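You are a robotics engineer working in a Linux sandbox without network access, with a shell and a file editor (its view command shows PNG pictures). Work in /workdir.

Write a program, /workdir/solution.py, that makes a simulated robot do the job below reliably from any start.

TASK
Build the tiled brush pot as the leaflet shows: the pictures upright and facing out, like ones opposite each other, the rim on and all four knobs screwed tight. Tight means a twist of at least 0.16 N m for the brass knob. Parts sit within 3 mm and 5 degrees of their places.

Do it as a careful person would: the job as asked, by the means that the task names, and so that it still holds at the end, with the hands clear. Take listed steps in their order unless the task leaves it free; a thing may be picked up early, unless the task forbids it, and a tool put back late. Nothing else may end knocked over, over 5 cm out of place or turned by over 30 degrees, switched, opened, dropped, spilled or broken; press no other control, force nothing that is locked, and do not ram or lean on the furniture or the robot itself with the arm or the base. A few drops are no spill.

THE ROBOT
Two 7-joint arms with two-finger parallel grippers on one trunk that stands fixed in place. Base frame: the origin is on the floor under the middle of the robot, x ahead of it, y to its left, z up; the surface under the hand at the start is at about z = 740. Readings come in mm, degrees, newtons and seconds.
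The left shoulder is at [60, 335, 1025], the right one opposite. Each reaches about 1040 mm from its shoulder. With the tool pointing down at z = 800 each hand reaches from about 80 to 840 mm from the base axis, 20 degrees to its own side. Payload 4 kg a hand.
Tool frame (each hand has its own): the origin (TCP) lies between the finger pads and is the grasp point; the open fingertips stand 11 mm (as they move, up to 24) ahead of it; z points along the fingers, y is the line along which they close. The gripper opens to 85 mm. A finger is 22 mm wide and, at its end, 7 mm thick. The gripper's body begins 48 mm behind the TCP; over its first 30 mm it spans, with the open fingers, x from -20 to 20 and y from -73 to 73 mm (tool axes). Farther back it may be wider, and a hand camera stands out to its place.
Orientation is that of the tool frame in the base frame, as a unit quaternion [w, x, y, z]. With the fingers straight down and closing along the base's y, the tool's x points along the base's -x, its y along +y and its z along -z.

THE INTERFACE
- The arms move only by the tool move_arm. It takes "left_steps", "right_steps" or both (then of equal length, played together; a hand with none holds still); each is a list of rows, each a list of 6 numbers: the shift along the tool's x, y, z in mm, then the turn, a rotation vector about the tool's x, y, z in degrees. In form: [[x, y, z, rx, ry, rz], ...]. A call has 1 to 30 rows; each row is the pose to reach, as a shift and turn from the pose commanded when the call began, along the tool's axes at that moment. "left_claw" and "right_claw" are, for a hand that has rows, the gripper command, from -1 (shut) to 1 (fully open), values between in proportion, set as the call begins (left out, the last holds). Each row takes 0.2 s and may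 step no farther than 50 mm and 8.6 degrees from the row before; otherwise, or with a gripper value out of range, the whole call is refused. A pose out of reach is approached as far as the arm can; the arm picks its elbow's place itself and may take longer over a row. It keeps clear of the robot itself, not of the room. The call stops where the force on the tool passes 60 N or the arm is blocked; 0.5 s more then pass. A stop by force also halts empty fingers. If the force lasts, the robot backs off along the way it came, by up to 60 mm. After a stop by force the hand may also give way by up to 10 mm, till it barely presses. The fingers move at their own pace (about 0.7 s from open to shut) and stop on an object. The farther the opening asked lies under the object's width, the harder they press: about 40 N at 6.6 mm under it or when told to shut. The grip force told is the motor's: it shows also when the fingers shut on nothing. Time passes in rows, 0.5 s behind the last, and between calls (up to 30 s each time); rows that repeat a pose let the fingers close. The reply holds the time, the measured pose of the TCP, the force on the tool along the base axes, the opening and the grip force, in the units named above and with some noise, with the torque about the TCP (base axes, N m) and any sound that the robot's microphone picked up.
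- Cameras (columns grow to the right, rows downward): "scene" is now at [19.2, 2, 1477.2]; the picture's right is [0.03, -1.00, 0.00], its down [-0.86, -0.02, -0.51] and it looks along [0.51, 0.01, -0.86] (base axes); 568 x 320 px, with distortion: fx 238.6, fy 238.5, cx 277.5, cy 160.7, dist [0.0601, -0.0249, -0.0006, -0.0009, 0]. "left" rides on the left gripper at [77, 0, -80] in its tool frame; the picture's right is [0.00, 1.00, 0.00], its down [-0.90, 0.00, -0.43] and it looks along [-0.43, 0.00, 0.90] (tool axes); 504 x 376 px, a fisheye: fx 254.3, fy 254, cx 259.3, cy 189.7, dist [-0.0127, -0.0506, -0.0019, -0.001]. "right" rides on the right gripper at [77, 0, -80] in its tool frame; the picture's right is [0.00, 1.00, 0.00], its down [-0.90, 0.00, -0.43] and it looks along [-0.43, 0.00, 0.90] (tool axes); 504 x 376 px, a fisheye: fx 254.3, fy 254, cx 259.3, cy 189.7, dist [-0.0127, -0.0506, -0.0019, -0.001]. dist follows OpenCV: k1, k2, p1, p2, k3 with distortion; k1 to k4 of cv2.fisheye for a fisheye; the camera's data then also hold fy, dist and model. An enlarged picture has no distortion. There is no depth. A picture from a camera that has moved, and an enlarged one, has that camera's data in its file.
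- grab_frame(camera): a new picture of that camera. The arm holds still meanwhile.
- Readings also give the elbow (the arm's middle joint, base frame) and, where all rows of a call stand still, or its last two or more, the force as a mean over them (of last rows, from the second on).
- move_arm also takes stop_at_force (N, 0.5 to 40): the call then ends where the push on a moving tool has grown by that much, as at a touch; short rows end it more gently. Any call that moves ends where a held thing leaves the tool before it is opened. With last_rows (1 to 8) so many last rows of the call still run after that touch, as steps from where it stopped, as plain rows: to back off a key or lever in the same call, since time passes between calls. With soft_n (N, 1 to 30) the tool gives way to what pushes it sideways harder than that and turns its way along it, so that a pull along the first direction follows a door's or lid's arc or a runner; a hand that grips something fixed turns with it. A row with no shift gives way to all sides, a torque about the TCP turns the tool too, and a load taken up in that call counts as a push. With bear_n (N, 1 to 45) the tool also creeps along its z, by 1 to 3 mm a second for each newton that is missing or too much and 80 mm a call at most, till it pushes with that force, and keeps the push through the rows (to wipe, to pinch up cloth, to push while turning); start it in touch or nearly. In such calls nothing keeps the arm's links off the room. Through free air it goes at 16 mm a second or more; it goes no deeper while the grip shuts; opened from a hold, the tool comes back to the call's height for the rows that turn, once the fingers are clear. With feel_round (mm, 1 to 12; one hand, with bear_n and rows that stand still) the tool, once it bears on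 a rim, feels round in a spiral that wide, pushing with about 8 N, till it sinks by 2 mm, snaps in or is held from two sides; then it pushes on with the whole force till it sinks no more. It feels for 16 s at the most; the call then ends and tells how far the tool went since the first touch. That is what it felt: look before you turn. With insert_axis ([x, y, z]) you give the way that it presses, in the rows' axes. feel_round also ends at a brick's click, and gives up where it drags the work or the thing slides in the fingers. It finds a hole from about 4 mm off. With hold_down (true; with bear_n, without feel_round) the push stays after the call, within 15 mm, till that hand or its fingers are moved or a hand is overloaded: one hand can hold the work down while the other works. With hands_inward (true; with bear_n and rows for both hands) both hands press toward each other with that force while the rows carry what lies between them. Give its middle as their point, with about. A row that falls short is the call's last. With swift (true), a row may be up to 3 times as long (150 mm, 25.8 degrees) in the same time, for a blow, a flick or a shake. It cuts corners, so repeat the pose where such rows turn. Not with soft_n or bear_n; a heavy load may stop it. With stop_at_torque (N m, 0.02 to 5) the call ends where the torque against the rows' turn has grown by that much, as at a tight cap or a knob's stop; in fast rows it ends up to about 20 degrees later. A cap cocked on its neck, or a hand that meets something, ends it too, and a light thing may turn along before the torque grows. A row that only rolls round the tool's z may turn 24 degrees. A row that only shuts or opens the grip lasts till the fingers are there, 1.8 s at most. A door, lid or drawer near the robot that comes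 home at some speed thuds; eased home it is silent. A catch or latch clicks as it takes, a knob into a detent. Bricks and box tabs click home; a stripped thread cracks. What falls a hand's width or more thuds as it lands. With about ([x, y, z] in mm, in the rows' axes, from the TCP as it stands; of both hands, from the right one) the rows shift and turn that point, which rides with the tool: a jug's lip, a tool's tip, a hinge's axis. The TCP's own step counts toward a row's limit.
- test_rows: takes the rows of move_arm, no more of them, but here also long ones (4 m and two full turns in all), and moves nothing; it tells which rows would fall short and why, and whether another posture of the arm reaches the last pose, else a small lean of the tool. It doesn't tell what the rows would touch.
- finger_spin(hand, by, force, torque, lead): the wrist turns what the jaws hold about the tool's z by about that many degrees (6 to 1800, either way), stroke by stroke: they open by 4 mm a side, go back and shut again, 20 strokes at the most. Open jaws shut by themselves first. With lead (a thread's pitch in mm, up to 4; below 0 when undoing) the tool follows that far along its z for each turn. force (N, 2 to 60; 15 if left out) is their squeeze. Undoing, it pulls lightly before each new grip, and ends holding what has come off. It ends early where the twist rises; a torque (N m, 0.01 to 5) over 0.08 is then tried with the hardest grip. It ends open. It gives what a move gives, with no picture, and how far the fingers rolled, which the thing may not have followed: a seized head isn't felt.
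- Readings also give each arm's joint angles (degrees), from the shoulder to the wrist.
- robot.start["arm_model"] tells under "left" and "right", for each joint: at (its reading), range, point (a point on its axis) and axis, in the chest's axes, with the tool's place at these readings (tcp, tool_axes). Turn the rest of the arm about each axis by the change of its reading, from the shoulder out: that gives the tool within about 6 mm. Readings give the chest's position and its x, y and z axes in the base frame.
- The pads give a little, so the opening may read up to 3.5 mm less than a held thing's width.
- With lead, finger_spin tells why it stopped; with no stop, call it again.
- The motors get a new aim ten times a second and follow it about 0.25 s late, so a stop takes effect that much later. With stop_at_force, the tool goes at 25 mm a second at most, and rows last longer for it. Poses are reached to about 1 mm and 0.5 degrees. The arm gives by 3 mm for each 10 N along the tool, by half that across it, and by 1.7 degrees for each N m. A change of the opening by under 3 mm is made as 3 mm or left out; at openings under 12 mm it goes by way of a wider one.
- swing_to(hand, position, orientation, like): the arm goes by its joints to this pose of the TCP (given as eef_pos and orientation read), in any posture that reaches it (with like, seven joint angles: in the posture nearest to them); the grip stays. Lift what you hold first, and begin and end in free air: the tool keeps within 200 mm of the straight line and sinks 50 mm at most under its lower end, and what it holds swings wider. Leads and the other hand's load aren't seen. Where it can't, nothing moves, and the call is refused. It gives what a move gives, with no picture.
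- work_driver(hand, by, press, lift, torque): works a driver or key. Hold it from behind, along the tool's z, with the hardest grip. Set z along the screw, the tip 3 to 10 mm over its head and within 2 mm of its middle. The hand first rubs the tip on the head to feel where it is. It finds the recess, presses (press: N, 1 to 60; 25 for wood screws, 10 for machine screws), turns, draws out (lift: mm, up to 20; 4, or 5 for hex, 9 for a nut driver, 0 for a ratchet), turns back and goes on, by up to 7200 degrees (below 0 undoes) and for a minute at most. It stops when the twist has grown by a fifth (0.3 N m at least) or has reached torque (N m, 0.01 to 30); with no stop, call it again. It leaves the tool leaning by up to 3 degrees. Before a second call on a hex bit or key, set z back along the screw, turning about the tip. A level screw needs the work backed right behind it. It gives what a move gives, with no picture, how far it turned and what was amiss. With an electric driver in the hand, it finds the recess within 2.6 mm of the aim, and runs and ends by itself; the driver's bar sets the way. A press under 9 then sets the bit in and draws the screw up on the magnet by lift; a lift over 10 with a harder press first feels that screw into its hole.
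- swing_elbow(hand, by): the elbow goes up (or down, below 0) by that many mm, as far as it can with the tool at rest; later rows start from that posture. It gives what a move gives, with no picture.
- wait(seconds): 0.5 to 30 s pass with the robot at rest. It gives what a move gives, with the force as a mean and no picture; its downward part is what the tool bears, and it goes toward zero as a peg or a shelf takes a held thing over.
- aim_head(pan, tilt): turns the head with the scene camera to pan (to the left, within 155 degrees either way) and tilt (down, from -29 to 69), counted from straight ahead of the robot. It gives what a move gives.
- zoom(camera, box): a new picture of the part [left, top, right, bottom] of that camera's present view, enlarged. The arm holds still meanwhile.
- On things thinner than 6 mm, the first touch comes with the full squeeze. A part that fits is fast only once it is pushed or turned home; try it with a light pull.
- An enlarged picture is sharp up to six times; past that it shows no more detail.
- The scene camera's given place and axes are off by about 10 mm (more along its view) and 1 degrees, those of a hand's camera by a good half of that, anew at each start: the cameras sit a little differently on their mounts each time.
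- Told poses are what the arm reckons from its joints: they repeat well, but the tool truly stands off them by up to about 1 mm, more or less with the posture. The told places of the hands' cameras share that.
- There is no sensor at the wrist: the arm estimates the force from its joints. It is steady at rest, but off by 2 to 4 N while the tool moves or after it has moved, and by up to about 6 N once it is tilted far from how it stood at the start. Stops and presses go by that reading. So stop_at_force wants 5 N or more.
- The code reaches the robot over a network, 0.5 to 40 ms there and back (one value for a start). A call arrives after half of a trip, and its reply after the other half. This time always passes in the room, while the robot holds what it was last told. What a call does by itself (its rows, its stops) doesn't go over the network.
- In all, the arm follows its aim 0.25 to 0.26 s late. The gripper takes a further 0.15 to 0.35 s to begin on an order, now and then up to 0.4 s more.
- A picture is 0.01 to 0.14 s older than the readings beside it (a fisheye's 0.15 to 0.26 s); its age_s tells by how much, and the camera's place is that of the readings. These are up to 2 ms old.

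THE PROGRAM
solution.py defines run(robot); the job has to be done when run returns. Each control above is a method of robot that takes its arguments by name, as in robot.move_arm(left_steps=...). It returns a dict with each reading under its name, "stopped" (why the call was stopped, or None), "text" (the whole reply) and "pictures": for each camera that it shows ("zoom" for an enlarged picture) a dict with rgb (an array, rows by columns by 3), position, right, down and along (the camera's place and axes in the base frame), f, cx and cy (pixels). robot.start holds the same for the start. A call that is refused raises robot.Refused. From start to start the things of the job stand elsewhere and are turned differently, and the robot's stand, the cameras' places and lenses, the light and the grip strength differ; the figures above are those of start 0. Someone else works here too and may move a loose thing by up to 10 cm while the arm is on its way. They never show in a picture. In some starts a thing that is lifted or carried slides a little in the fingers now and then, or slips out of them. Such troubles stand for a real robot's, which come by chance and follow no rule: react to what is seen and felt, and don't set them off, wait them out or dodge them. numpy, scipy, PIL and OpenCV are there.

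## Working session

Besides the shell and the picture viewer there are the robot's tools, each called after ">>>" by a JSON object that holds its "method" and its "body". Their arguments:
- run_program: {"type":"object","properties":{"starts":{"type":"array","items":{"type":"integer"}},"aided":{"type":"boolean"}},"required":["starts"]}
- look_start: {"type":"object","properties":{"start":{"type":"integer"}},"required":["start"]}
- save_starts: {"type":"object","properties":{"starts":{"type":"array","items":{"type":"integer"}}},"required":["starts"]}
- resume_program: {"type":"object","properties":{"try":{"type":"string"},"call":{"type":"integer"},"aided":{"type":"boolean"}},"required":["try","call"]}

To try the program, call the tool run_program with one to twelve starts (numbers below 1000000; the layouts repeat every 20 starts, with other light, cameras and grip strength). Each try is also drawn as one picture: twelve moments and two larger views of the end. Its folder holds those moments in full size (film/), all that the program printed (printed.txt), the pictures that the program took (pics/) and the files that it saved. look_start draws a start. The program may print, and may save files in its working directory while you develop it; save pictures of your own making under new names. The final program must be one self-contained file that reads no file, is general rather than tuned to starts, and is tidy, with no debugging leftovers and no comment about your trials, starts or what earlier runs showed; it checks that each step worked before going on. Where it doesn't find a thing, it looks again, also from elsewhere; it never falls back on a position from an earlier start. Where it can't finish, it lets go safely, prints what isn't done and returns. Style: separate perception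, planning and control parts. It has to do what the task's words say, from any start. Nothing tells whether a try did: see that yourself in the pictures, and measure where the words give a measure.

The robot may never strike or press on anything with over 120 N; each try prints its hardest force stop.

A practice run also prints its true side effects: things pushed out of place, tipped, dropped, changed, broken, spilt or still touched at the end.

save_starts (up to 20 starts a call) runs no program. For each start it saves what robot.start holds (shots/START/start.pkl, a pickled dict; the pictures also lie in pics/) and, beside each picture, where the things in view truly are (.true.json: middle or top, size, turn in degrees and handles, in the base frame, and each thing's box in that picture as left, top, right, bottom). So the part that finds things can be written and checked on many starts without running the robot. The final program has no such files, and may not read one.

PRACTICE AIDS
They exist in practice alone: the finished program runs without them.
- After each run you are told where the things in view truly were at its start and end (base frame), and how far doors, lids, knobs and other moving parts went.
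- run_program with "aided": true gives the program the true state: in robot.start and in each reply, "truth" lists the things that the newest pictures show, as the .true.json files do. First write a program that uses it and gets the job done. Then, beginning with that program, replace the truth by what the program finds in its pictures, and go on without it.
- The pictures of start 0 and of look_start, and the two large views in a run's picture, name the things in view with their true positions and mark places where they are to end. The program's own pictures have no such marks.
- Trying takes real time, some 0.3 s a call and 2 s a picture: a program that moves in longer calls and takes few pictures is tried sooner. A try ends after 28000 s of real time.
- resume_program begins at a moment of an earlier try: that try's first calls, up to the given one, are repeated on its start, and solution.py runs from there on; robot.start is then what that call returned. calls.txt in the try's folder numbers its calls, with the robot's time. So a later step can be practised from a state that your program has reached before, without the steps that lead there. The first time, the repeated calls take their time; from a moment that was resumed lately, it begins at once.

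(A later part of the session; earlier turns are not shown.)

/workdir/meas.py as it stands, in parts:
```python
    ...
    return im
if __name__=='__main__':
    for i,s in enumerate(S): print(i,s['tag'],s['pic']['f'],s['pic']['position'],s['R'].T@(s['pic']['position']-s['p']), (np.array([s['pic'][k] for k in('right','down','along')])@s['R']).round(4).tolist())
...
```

```bash
cd /workdir; ls; ls src runs; cat src/geometry.py; cat src/arm0.py
```

```text
armdev.py
base_lib.py
main.py
meas.py
mont.py
pics
runs
shots
solution.py
src
start0
tab.py
v
runs:
002_start1
003_start1
004_start1
005_start0
006_start0
007_start0
008_start0
009_start1
009_start12
009_start2
009_start3
009_start4
009_start8

src:
arm0.py
geometry.py
import itertools
import re
from dataclasses import dataclass, field

import cv2
import numpy as np
from scipy import ndimage
from scipy.spatial.transform import Rotation

# ======================================================================================
# Geometry: poses are 4 x 4 matrices in the base frame, in millimetres and degrees
# ======================================================================================

TABLE_Z = 740.0
UP = np.array([0.0, 0.0, 1.0])
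POINT_DOWN = np.diag([-1.0, 1.0, -1.0])


def pose(position=(0.0, 0.0, 0.0), rotation=None):
    result = np.eye(4)
    result[:3, 3] = position
    if rotation is not None:
        result[:3, :3] = rotation
    return result


def turn(vector):
    return Rotation.from_rotvec(np.asarray(vector, float), degrees=True).as_matrix()


def turn_vector(rotation):
    return Rotation.from_matrix(rotation[:3, :3]).as_rotvec(degrees=True)


def upright(x, y, z, yaw=0.0):
    return pose((x, y, z), turn([0, 0, yaw]))


def tool_pose(position, yaw, lean=0.0):
    """A tool that points down; a positive lean swings its tip towards its camera's side."""
    return pose(position, turn([0, 0, yaw]) @ POINT_DOWN @ turn([0, lean, 0]))


def inverse(T):
    return pose(-T[:3, :3].T @ T[:3, 3], T[:3, :3].T)


def transform(T, points):
    return np.asarray(points, float) @ T[:3, :3].T + T[:3, 3]


def shifted(T, offset):
    return pose(T[:3, 3] + offset, T[:3, :3])


def raised(T, height):
    return shifted(T, UP * height)


def at_height(T, z):
    return raised(T, z - T[2, 3])


def wrap(angle, period=360.0):
    return (angle + period / 2) % period - period / 2


def bearing(vector):
    return float(np.degrees(np.arctan2(vector[1], vector[0])))


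def yaw_of(rotation):
    """The part of a rotation that is about the vertical."""
    return bearing((rotation[0, 0] + rotation[1, 1], rotation[1, 0] - rotation[0, 1]))


def tool_yaw(T):
    return yaw_of(T[:3, :3] @ POINT_DOWN)


def tilt_of(T):
    return float(np.degrees(np.arccos(np.clip(T[2, 2], -1, 1))))


def flat_distance(a, b):
    return float(np.linalg.norm(a[:2, 3] - b[:2, 3]))


def unit(vectors):
    return vectors / (np.linalg.norm(vectors, axis=-1, keepdims=True) + 1e-12)
SHOULDER = {'left': np.array([60.0, 335.0, 1025.0]), 'right': np.array([60.0, -335.0, 1025.0])}
SIDE = {'left': 1.0, 'right': -1.0}
WRIST_BACK = 309.5
def azimuth(hand,T): return bearing(transform(T,[0,0,-WRIST_BACK])-SHOULDER[hand])
def winding(hand,T): return (SIDE[hand]*(tool_yaw(T)-azimuth(hand,T))+10)%360-10
def stretch(hand,T): return np.linalg.norm(transform(T,[0,0,-WRIST_BACK])-SHOULDER[hand])
class Link:
    def __init__(s,robot): s.robot=robot; s.state=robot.start; s.shots=[]; s.truth=[]
    def call(s,name,**k):
        r=getattr(s.robot,name)(**k)
        if 'left_eef_pos' in r: s.state=r
        if 'truth' in r: s.truth=r['truth']
        extra=[l[:150] for l in r['text'].split('\n') if not l.startswith(('t:','left_','right_','chest','head ','left joints','right joints','truth')) and 'times; it has' not in l and 'changed by as much' not in l]
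        if extra: print('   !',name,s.state['t'],extra)
        return r
class Arm:
    def __init__(s,link,hand): s.link=link; s.hand=hand
    def read(s,k): return s.link.state[s.hand+'_'+k]
    @property
    def pose(s):
        w,x,y,z=s.read('orientation'); return pose(s.read('eef_pos'),Rotation.from_quat([x,y,z,w]).as_matrix())
    def wound_yaw(s):
        e=azimuth(s.hand,s.pose)+SIDE[s.hand]*(180-s.read('joint angles')[6]); return e+wrap(tool_yaw(s.pose)-e)
    def move(s,goal,step=45,settle=1,rewind=False,width=None,**k):
        y0=s.wound_yaw()
        y1=azimuth(s.hand,goal)+SIDE[s.hand]*winding(s.hand,goal) if rewind else y0+wrap(tool_yaw(goal)-y0)
        if width is not None: k[s.hand+'_claw']=float(np.clip(width/42.5-1,-1,1))
        while True:
            T=s.pose; y0=s.wound_yaw()
            t0,t1=[turn_vector(turn([0,0,-y])@X[:3,:3]@POINT_DOWN) for y,X in((y0,T),(y1,goal))]
            n=int(max(1,np.ceil(np.linalg.norm(goal[:3,3]-T[:3,3])/step),np.ceil(np.hypot(y1-y0,np.linalg.norm(t1-t0))/8)))
            f=list(np.r_[(np.arange(n)+.5)/n,1]) if n>2 else list((np.arange(n)+1)/n)
            last=len(f)<=21
            f=f+[1]*settle if last else f[:20]
            rows=[]
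            for a in f:
                X=inverse(T)@pose(T[:3,3]+a*(goal[:3,3]-T[:3,3]),turn([0,0,y0+a*(y1-y0)])@turn(t0+a*(t1-t0))@POINT_DOWN)
                rows.append([float(v) for v in np.r_[X[:3,3],turn_vector(X)]])
            r=s.link.call('move_arm',**{s.hand+'_steps':rows},**k)
            if last or r['stopped'] or 'out of reach' in r['text']: return r
    def grip(s,w): return s.link.call('move_arm',**{s.hand+'_steps':[[0]*6],s.hand+'_claw':float(np.clip(w/42.5-1,-1,1))})
    def snap(s,box,tag):
        r=s.link.call('zoom',camera=s.hand,box=[int(v) for v in box]); pic=dict(r['pictures']['zoom'])
        pic['png']=cv2.imencode('.png',pic.pop('rgb'))[1]
        s.link.shots.append(dict(tag=tag,hand=s.hand,tool=s.pose,pic=pic,width=s.read('grip_width'),truth=r.get('truth'),j=s.read('joint angles'),t=s.link.state['t']))
    def snap_at(s,pts,tag,margin=8):
        v=transform(inverse(s.pose@pose([77,0,-80],turn([0,0,90])@turn([25.4,0,0]).T)),pts) if 0 else (transform(inverse(s.pose),pts)-[77,0,-80])@np.array([[0,1,0],[-.9034,0,-.4289],[-.4289,0,.9034]]).T
        rr=np.hypot(v[:,0],v[:,1]); th=np.arctan2(rr,v[:,2])
        u=np.array([259.3,189.7])+(254*th*(1-0.0127*th**2-0.05*th**4)/rr)[:,None]*v[:,:2]
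        lo,hi=u.min(0)-margin,u.max(0)+margin; c=(lo+hi)/2; h=max(40,(hi-lo).max()/2)
        s.snap([max(0,c[0]-h),max(0,c[1]-h),min(504,c[0]+h),min(376,c[1]+h)],tag)
```

```bash
cd /workdir; cat main.py; cat tab.py; cat mont.py; ls shots shots/1 shots/1/pics; cat shots/1/pics/*scene.true.json | head -c 3000
```

```text
import pickle
def corners(T,lo,hi): return transform(T,list(itertools.product(*zip(lo,hi))))
def run(robot):
    K=Link(robot); L,R=Arm(K,'left'),Arm(K,'right')
    def park(A): A.move(tool_pose([330,SIDE[A.hand]*520,1080],SIDE[A.hand]*70),rewind=True)
    known={}
    def tr(name,near=None):
        ts=[t for t in K.call('grab_frame',camera='scene')['truth']+robot.start['truth'] if t['name']==name]
        t=ts[0] if near is None else min(ts,key=lambda t:np.hypot(*(np.array(t['centre'][:2])-near)))
        return upright(*t['centre'][:2],t['foot_top_z'][0],t['yaw'])
    def best(A,opts): return min(opts,key=lambda T:max(0,stretch(A.hand,T)-700)*10+abs(winding(A.hand,T)-60)*.1)
    def rep(A,tag): print(tag,A.link.state['t'],A.read('eef_pos'),[round(j) for j in A.read('joint angles')],A.read('grip_width'),round(winding(A.hand,A.pose)))
    for A,B in((L,R),(R,L)):
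        park(B); sg=SIDE[A.hand]
        for x,y in[(450,380),(620,330),(600,60),(440,60)]:
            p=np.array([x,sg*y,1090.]); A.move(tool_pose(p,bearing(p-SHOULDER[A.hand])+sg*20),settle=2,rewind=True)
            A.snap([110,0,410,270],'survey')
        b=tr('pot base'); c=b[:3,3]; az=bearing(c-SHOULDER[A.hand])
        for u,lean,off in[(20,0,-40),(100,0,0),(180,20,0),(260,0,-30),(330,-10,0)]:
            for back in range(0,200,10):
                T=tool_pose(c+UP*215,az+sg*u,lean); T=shifted(T,T[:3,:3]@[25+off,0,0]-back*turn([0,0,az])[:,0]); T=at_height(T,945)
                if stretch(A.hand,T)<712: break
            A.move(T,settle=2,rewind=True); rep(A,'cal'); A.snap_at(np.r_[corners(b,[-65,-65,0],[65,65,17]),corners(b,[-48,-48,0],[48,48,139])],'cal')
        A.move(at_height(A.pose,1000) if stretch(A.hand,at_height(A.pose,1000))<720 else A.pose)
        park(A)
    def cycle(A,name,idx,gz,lo,hi,yaws,off,width,carry):
        P=tr(name,np.array([t for t in robot.start['truth'] if t['name']==name][idx]['centre'][:2]))
        G=best(A,[at_height(shifted(tool_pose(P[:3,3],yaw_of(P)+y),turn([0,0,yaw_of(P)+y])@off),990) for y in yaws])
        if stretch(A.hand,G)>722: print('skip',name); return
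        A.move(G,rewind=True,settle=2,width=width); A.snap_at(corners(P,lo,hi),name+' far',30)
        A.move(at_height(G,max(gz+75,900)),settle=2); A.snap_at(corners(P,lo,hi),name+' near')
        P2=tr(name,P[:2,3])
        if flat_distance(P,P2)>2: print('MOVED',name,P[:3,3],P2[:3,3]); A.move(G); return
        G=at_height(G,gz); A.move(raised(G,30)); A.move(G,stop_at_force=10); A.grip(0); rep(A,'gripped '+name)
        H=inverse(A.pose)@P; A.snap_at(corners(A.pose@H,lo,hi),name+' gripped')
        A.move(raised(G,35),step=15); A.move(at_height(G,carry),settle=2); A.snap_at(corners(A.pose@H,lo,hi),name+' held')
        b=tr('pot base'); az=bearing(b[:3,3]-SHOULDER[A.hand]); T=at_height(G,carry); T[:2,3]=b[:2,3]-50*turn([0,0,az])[:2,0]
        if stretch(A.hand,T)<722:
            A.move(T,settle=2); A.snap_at(corners(A.pose@H,lo,hi),name+' hover'); A.snap_at(np.r_[corners(b,[-65,-65,0],[65,65,17]),corners(b,[-48,-48,0],[48,48,139])],'base under '+name)
        A.move(at_height(G,carry),settle=2); A.snap_at(corners(A.pose@H,lo,hi),name+' back'); rep(A,'back')
        for sh in K.shots[-5:]:
            ts=[t for t in sh['truth'] if t['name']==name]
            if ts and 'far' not in sh['tag'] and 'near' not in sh['tag']:
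                t=min(ts,key=lambda t:np.linalg.norm(t['centre']-sh['tool'][:3,3])); print('    ',sh['tag'],transform(inverse(sh['tool']),t['centre']).round(1),t['tilt'])
        A.move(raised(G,40)); A.move(raised(G,38)); A.move(raised(G,.5),stop_at_force=8); A.grip(width); A.move(at_height(G,990))
    cycle(L,'grooved post',0,848,[-12,-12,0],[12,12,105],[0,180],[0,0,0],45,1000)
    cycle(L,'grooved post',1,848,[-12,-12,0],[12,12,105],[90,270],[0,0,0],45,1000)
    cycle(L,'square rim',0,765,[-60,-60,0],[60,60,12],[0,90,180,270],[0,47.5,0],48,930)
    park(L)
    P=tr('tile rack'); T=tool_pose(transform(P,[0,-60,230]),yaw_of(P)+90); R.move(T,rewind=True,settle=2); R.snap_at(corners(P,[-48,-125,0],[48,125,111]),'rack')
    cycle(R,'tall fish tile',0,846,[-38,-4,0],[38,4,99],[0,180],[0,0,0],30,990)
    cycle(R,'tall flower tile',0,846,[-38,-4,0],[38,4,99],[0,180],[0,0,0],30,990)
    ks=[t for t in robot.start['truth'] if t['name']=='brass knob']; rk=tr('tile rack')
    i=int(np.argmax([abs(transform(inverse(rk),t['centre'])[0])*(t['centre'][1]<rk[1,3])*(t['centre'][0]<690) for t in ks]))
    if ks[i]['centre'][1]<rk[1,3]-130: cycle(R,'brass knob',i,765,[-11,-11,0],[11,11,19],[yaw_of(rk)-ks[i]['yaw']+180],[0,0,0],40,930)
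    pickle.dump(K.shots,open('shots.pkl','wb'))
import json,pickle,glob
for s in range(20):
    th={}
    for c in ['scene','left','right']:
        for t in json.load(open(f'shots/{s}/pics/000_{c}.true.json'))['things']:
            th[(t['name'],tuple(t['centre']))]=t
    d=pickle.load(open(f'shots/{s}/start.pkl','rb'))
    print('==',s,d['left_eef_pos'],d['right_eef_pos'],d['head pan, tilt'])
    by={}
    for (n,c),t in th.items(): by.setdefault(n,[]).append((int(c[0]),int(c[1]),int(t['yaw'])))
    sz={n:(t['size'],t['foot_top_z']) for (n,c),t in th.items()}
    for n in sorted(by): print('  ',n,by[n],sz[n] if s<2 or n in('pot base',) else '')
import sys,cv2,numpy as np
# usage: mont.py out ncols scale files...
out=sys.argv[1]; nc=int(sys.argv[2]); sc=float(sys.argv[3])
ims=[]
for f in sys.argv[4:]:
    im=cv2.imread(f); im=cv2.resize(im,None,fx=sc,fy=sc,interpolation=cv2.INTER_CUBIC if sc>1 else cv2.INTER_AREA)
    cv2.putText(im,f.split('/')[-1][:-4] if len(set(x.split('/')[-1] for x in sys.argv[4:]))>1 else f.split('/')[1],(3,14),cv2.FONT_HERSHEY_SIMPLEX,0.45,(0,255,255),1); ims.append(im)
h=max(i.shape[0] for i in ims); w=max(i.shape[1] for i in ims)
nr=(len(ims)+nc-1)//nc
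M=np.zeros((nr*h,nc*w,3),np.uint8)
for k,i in enumerate(ims): M[k//nc*h:k//nc*h+i.shape[0],k%nc*w:k%nc*w+i.shape[1]]=i
cv2.imwrite(out,M)
shots:
0
1
10
11
12
13
14
15
16
17
18
19
2
3
4
5
6
7
8
9

shots/1:
pics
start.pkl

shots/1/pics:
000_left.json
000_left.png
000_left.true.json
000_right.json
000_right.png
000_right.true.json
000_scene.json
000_scene.png
000_scene.true.json
{"time_s": 0.0, "things": [{"name": "pot base", "centre": [530.0, -121.0, 809.0], "size": [130.0, 130.0, 139.0], "yaw": 20.0, "tilt": 0, "foot_top_z": [740.0, 879.0], "box": [274, 115, 319, 170]}, {"name": "grooved post", "centre": [329.0, 22.0, 804.0], "size": [24.0, 24.0, 105.0], "yaw": -75.0, "tilt": 0, "foot_top_z": [752.0, 857.0], "box": [254, 184, 265, 206]}, {"name": "tall fish tile", "centre": [377.0, -300.0, 802.0], "size": [75.0, 7.0, 99.0], "yaw": -102.0, "tilt": 0, "foot_top_z": [752.0, 851.0], "box": [340, 166, 373, 185]}, {"name": "grooved post", "centre": [389.0, 37.0, 804.0], "size": [24.0, 24.0, 105.0], "yaw": 15.0, "tilt": 0, "foot_top_z": [752.0, 857.0], "box": [249, 166, 260, 189]}, {"name": "tall flower tile", "centre": [438.0, -313.0, 802.0], "size": [75.0, 7.0, 99.0], "yaw": -102.0, "tilt": 0, "foot_top_z": [752.0, 851.0], "box": [340, 150, 371, 167]}, {"name": "grooved post", "centre": [449.0, 53.0, 804.0], "size": [24.0, 24.0, 105.0], "yaw": -75.0, "tilt": 0, "foot_top_z": [752.0, 857.0], "box": [244, 151, 254, 175]}, {"name": "tall fish tile", "centre": [499.0, -326.0, 802.0], "size": [75.0, 7.0, 99.0], "yaw": -102.0, "tilt": 0, "foot_top_z": [752.0, 851.0], "box": [340, 135, 370, 153]}, {"name": "grooved post", "centre": [509.0, 68.0, 804.0], "size": [24.0, 24.0, 105.0], "yaw": -165.0, "tilt": 0, "foot_top_z": [752.0, 857.0], "box": [239, 137, 250, 161]}, {"name": "tall flower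 tile", "centre": [559.0, -339.0, 802.0], "size": [75.0, 7.0, 99.0], "yaw": -102.0, "tilt": 0, "foot_top_z": [752.0, 851.0], "box": [341, 122, 368, 141]}, {"name": "square rim", "centre": [535.0, 301.0, 746.0], "size": [120.0, 120.0, 12.0], "yaw": -101.0, "tilt": 0, "foot_top_z": [740.0, 752.0], "box": [163, 142, 206, 172]}, {"name": "brass knob", "centre": [425.0, -436.0, 749.0], "size": [22.0, 22.0, 19.0], "yaw": 41.0, "tilt": 0, "foot_top_z": [740.0, 759.0], "box": [382, 166, 389, 172]}, {"name": "brass knob", "centre": [530.0, -540.0, 749.0], "size": [22.0, 22.0, 19.0], "yaw": -64.0, "tilt": 0, "foot_top_z": [740.0, 759.0], "box": [400, 142, 407, 147]}, {"name": "brass knob", "centre": [341.0, -166.0, 749.0], "size": [22.0, 22.0, 19.0], "yaw": -36.0, "tilt": 0, "foot_top_z": [740.0, 759.0], "box": [312, 192, 319, 198]}, {"name": "brass knob", "centre": [698.0, -419.0, 749.0], "size": [22.0, 22.0, 19.0], "yaw": 7.0, "tilt": 0, "foot_top_z": [740.0, 759.0], "box": [357, 112, 363, 118]}, {"name": "tile rack", "centre": [468.0, -319.0, 759.0], "size": [95.0, 250.0, 38.0], "yaw": -102.0, "tilt": 0, "foot_top_z": [740.0, 778.0], "box": [337, 134, 366, 194]}, {"name": "peg stand", "centre": [419.0, 45.0, 757.0], "size": [70.0, 250.0, 34.0], "yaw": -75.0, "tilt": 0, "foot_top_z": [740.0, 774.0], "box": [236, 149, 273, 215]}]}
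```

```bash
cd /workdir; cat > dump.py <<'E'
import pickle,cv2,sys,numpy as np
def sheet(ims,nc,sc,out,labels=None):
    ims=[cv2.resize(i,None,fx=sc,fy=sc,interpolation=cv2.INTER_AREA if sc<1 else cv2.INTER_CUBIC) for i in ims]
    h=max(i.shape[0] for i in ims); w=max(i.shape[1] for i in ims); nr=(len(ims)+nc-1)//nc
    M=np.zeros((nr*h,nc*w,3),np.uint8)
    for k,i in enumerate(ims):
        i=np.ascontiguousarray(i)
        if labels: cv2.putText(i,str(labels[k]),(3,14),cv2.FONT_HERSHEY_SIMPLEX,0.45,(255,255,0),1)
        M[k//nc*h:k//nc*h+i.shape[0],k%nc*w:k%nc*w+i.shape[1]]=i
    cv2.imwrite(out,M[...,::-1])
if __name__=='__main__':
    S=pickle.load(open(sys.argv[1],'rb')); pat=sys.argv[2]
    S=[(i,s) for i,s in enumerate(S) if any(p in s['tag'] for p in pat.split(','))]
    sheet([cv2.imdecode(s['pic']['png'],1) for i,s in S],int(sys.argv[3]),float(sys.argv[4]),'v/d.png',[f"{i} {s['tag']} {s['hand'][0]}" for i,s in S])
E
python dump.py runs/009_start1/shots.pkl survey 4 0.9; python tab.py | head -150 | cut -c1-170 | grep -v -E "leaflet|dish|shel" | head -70
```

```text
== 0 [441.1, 129.8, 1068.0] [501.6, -209.2, 1053.8] [1.5, 59.3]
   brass knob [(580, 49, -54), (334, -307, -30), (493, -431, -72), (482, -301, 106)] ([22.0, 22.0, 19.0], [740.0, 759.0])
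   grooved post [(389, 162, -84), (451, 168, 6), (512, 175, -84), (574, 181, -174)] ([24.0, 24.0, 105.0], [752.0, 857.0])
   peg stand [(482, 172, -84)] ([70.0, 250.0, 34.0], [740.0, 774.0])
   pot base [(454, 30, 167)] ([130.0, 130.0, 139.0], [740.0, 879.0])
   square rim [(511, 336, -172)] ([120.0, 120.0, 12.0], [740.0, 752.0])
   tall fish tile [(431, -215, -90), (555, -215, -90)] ([75.0, 7.0, 99.0], [752.0, 851.0])
   tall flower tile [(493, -215, -90), (617, -215, -90)] ([75.0, 7.0, 99.0], [752.0, 851.0])
   tile rack [(524, -215, -90)] ([95.0, 250.0, 38.0], [740.0, 778.0])
== 1 [433.2, 154.5, 1084.4] [473.1, -267.5, 1085.6] [-4.7, 56.9]
   brass knob [(425, -436, 41), (530, -540, -64), (341, -166, -36), (698, -419, 7)] ([22.0, 22.0, 19.0], [740.0, 759.0])
   grooved post [(329, 22, -75), (389, 37, 15), (449, 53, -75), (509, 68, -165)] ([24.0, 24.0, 105.0], [752.0, 857.0])
   peg stand [(419, 45, -75)] ([70.0, 250.0, 34.0], [740.0, 774.0])
   pot base [(530, -121, 20)] ([130.0, 130.0, 139.0], [740.0, 879.0])
   square rim [(535, 301, -101)] ([120.0, 120.0, 12.0], [740.0, 752.0])
   tall fish tile [(377, -300, -102), (499, -326, -102)] ([75.0, 7.0, 99.0], [752.0, 851.0])
   tall flower tile [(438, -313, -102), (559, -339, -102)] ([75.0, 7.0, 99.0], [752.0, 851.0])
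   tile rack [(468, -319, -102)] ([95.0, 250.0, 38.0], [740.0, 778.0])
== 2 [458.7, 291.5, 1024.8] [448.3, -102.4, 1065.7] [7.2, 56.2]
   brass knob [(652, -292, -81), (525, -77, 78), (651, -176, -120), (563, -336, 65)] 
   grooved post [(354, 230, -94), (416, 226, -4), (478, 222, -94), (540, 218, 176)] 
   peg stand [(447, 224, -94)] 
   pot base [(408, 59, -124)] ([130.0, 130.0, 139.0], [740.0, 879.0])
   square rim [(662, 330, -84)] 
   tall fish tile [(368, -253, -81), (490, -233, -81)] 
   tall flower tile [(429, -243, -81), (551, -223, -81)] 
   tile rack [(459, -238, -81)] 
== 3 [510.0, 187.7, 1018.6] [475.3, -263.5, 1015.1] [-4.7, 54.0]
   brass knob [(790, -244, -178), (421, -14, -52), (706, -332, -102), (578, -104, 175)] 
   grooved post [(447, 227, -94), (509, 222, -4), (571, 218, -94), (633, 213, 176)] 
   peg stand [(540, 220, -94)] 
   pot base [(454, 84, -89)] ([130.0, 130.0, 139.0], [740.0, 879.0])
   square rim [(663, 32, 169)] 
   tall fish tile [(487, -241, -86), (610, -231, -86)] 
   tall flower tile [(548, -236, -86), (672, -226, -86)] 
   tile rack [(579, -234, -86)] 
== 4 [485.2, 245.3, 985.4] [481.9, -251.3, 1054.8] [-4.9, 52.8]
   brass knob [(634, -165, 100), (392, -415, 88), (467, -94, 163), (747, -349, 53)] 
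   grooved post [(411, 151, -87), (473, 154, 3), (535, 157, -87), (597, 160, -177)] 
   peg stand [(504, 156, -87)] 
   pot base [(596, -17, 25)] ([130.0, 130.0, 139.0], [740.0, 879.0])
   square rim [(633, 305, -45)] 
   tall fish tile [(483, -269, -102), (605, -294, -102)] 
   tall flower tile [(544, -282, -102), (665, -307, -102)] 
   tile rack [(574, -288, -102)] 
== 5 [536.4, 83.8, 1011.8] [543.4, -493.0, 999.1] [-0.2, 57.0]
   brass knob [(551, -480, 73), (578, -431, -154), (447, -509, 159), (667, -458, 129)] 
   grooved post [(382, 62, -111), (441, 41, -21), (499, 19, -111), (557, -3, 159)] 
   peg stand [(470, 30, -111)] 
   pot base [(468, -141, -176)] ([130.0, 130.0, 139.0], [740.0, 879.0])
   square rim [(432, 276, -37)] 
   tall fish tile [(426, -306, -89), (550, -304, -89)] 
   tall flower tile [(488, -305, -89), (612, -303, -89)] 
   tile rack [(519, -305, -89)] 
== 6 [572.2, 446.5, 986.5] [445.5, -112.9, 1041.6] [11.4, 57.2]
   brass knob [(481, -20, -178), (624, -325, -12), (680, -184, -63), (354, -182, 109)] 
   grooved post [(367, 316, -122), (419, 283, -32), (472, 250, -122), (525, 218, 148)] 
   pot base [(507, 83, 172)] ([130.0, 130.0, 139.0], [740.0, 879.0])
   square rim [(655, 428, -87)] 
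   tall fish tile [(425, -122, -98), (548, -140, -98)] 
   tall flower tile [(487, -131, -98), (609, -149, -98)] 
   tile rack [(517, -135, -98)] 
== 7 [420.9, 185.3, 1084.6] [525.6, -138.5, 1005.2] [1.2, 54.7]
   brass knob [(636, -328, 133), (403, -276, -176), (404, -77, 55), (782, -395, 108)] 
   grooved post [(372, 270, -114), (429, 245, -24), (485, 219, -114), (542, 194, 156)] 
   peg stand [(457, 232, -114)] 
   pot base [(523, -19, -7)] ([130.0, 130.0, 139.0], [740.0, 879.0])
   square rim [(583, 412, 160)] 
   tall fish tile [(471, -223, -91), (595, -225, -91)] 
   tall flower tile [(533, -224, -91), (657, -225, -91)] 
```

View /workdir/v/d.png

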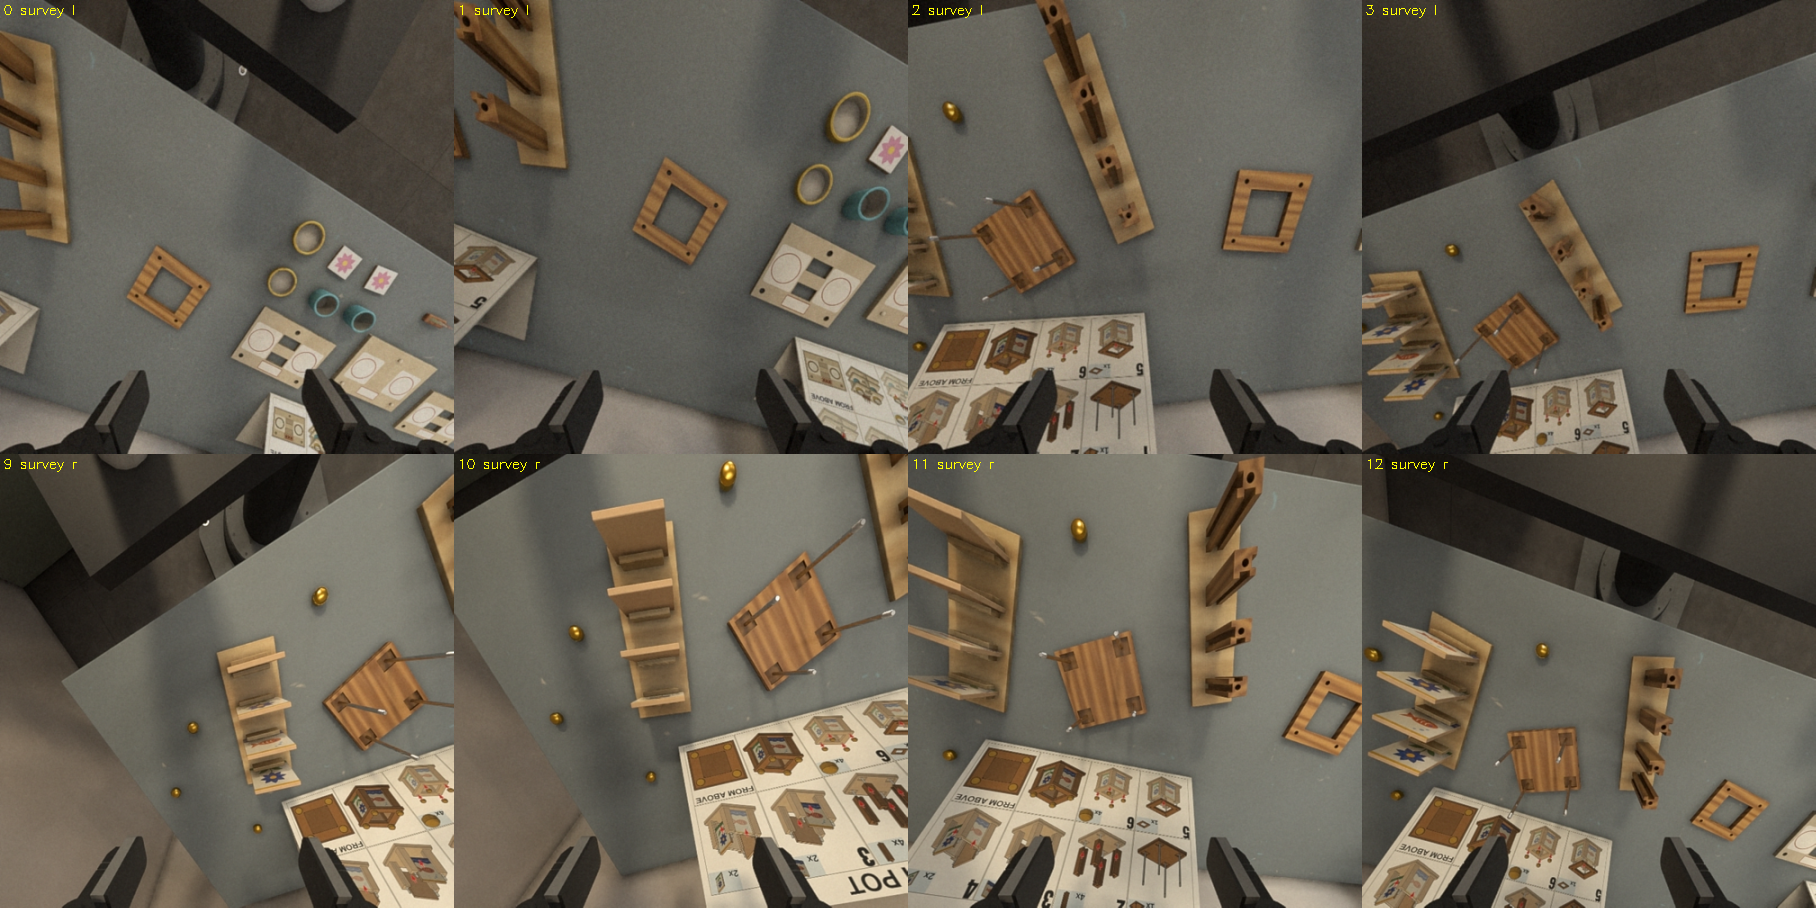

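```bash
cd /workdir; python dump.py runs/009_start3/shots.pkl "post,rim" 6 0.62; cp v/d.png v/d1.png; python dump.py runs/009_start3/shots.pkl "tile,knob,rack" 6 0.62
```

```text
(no output)
```

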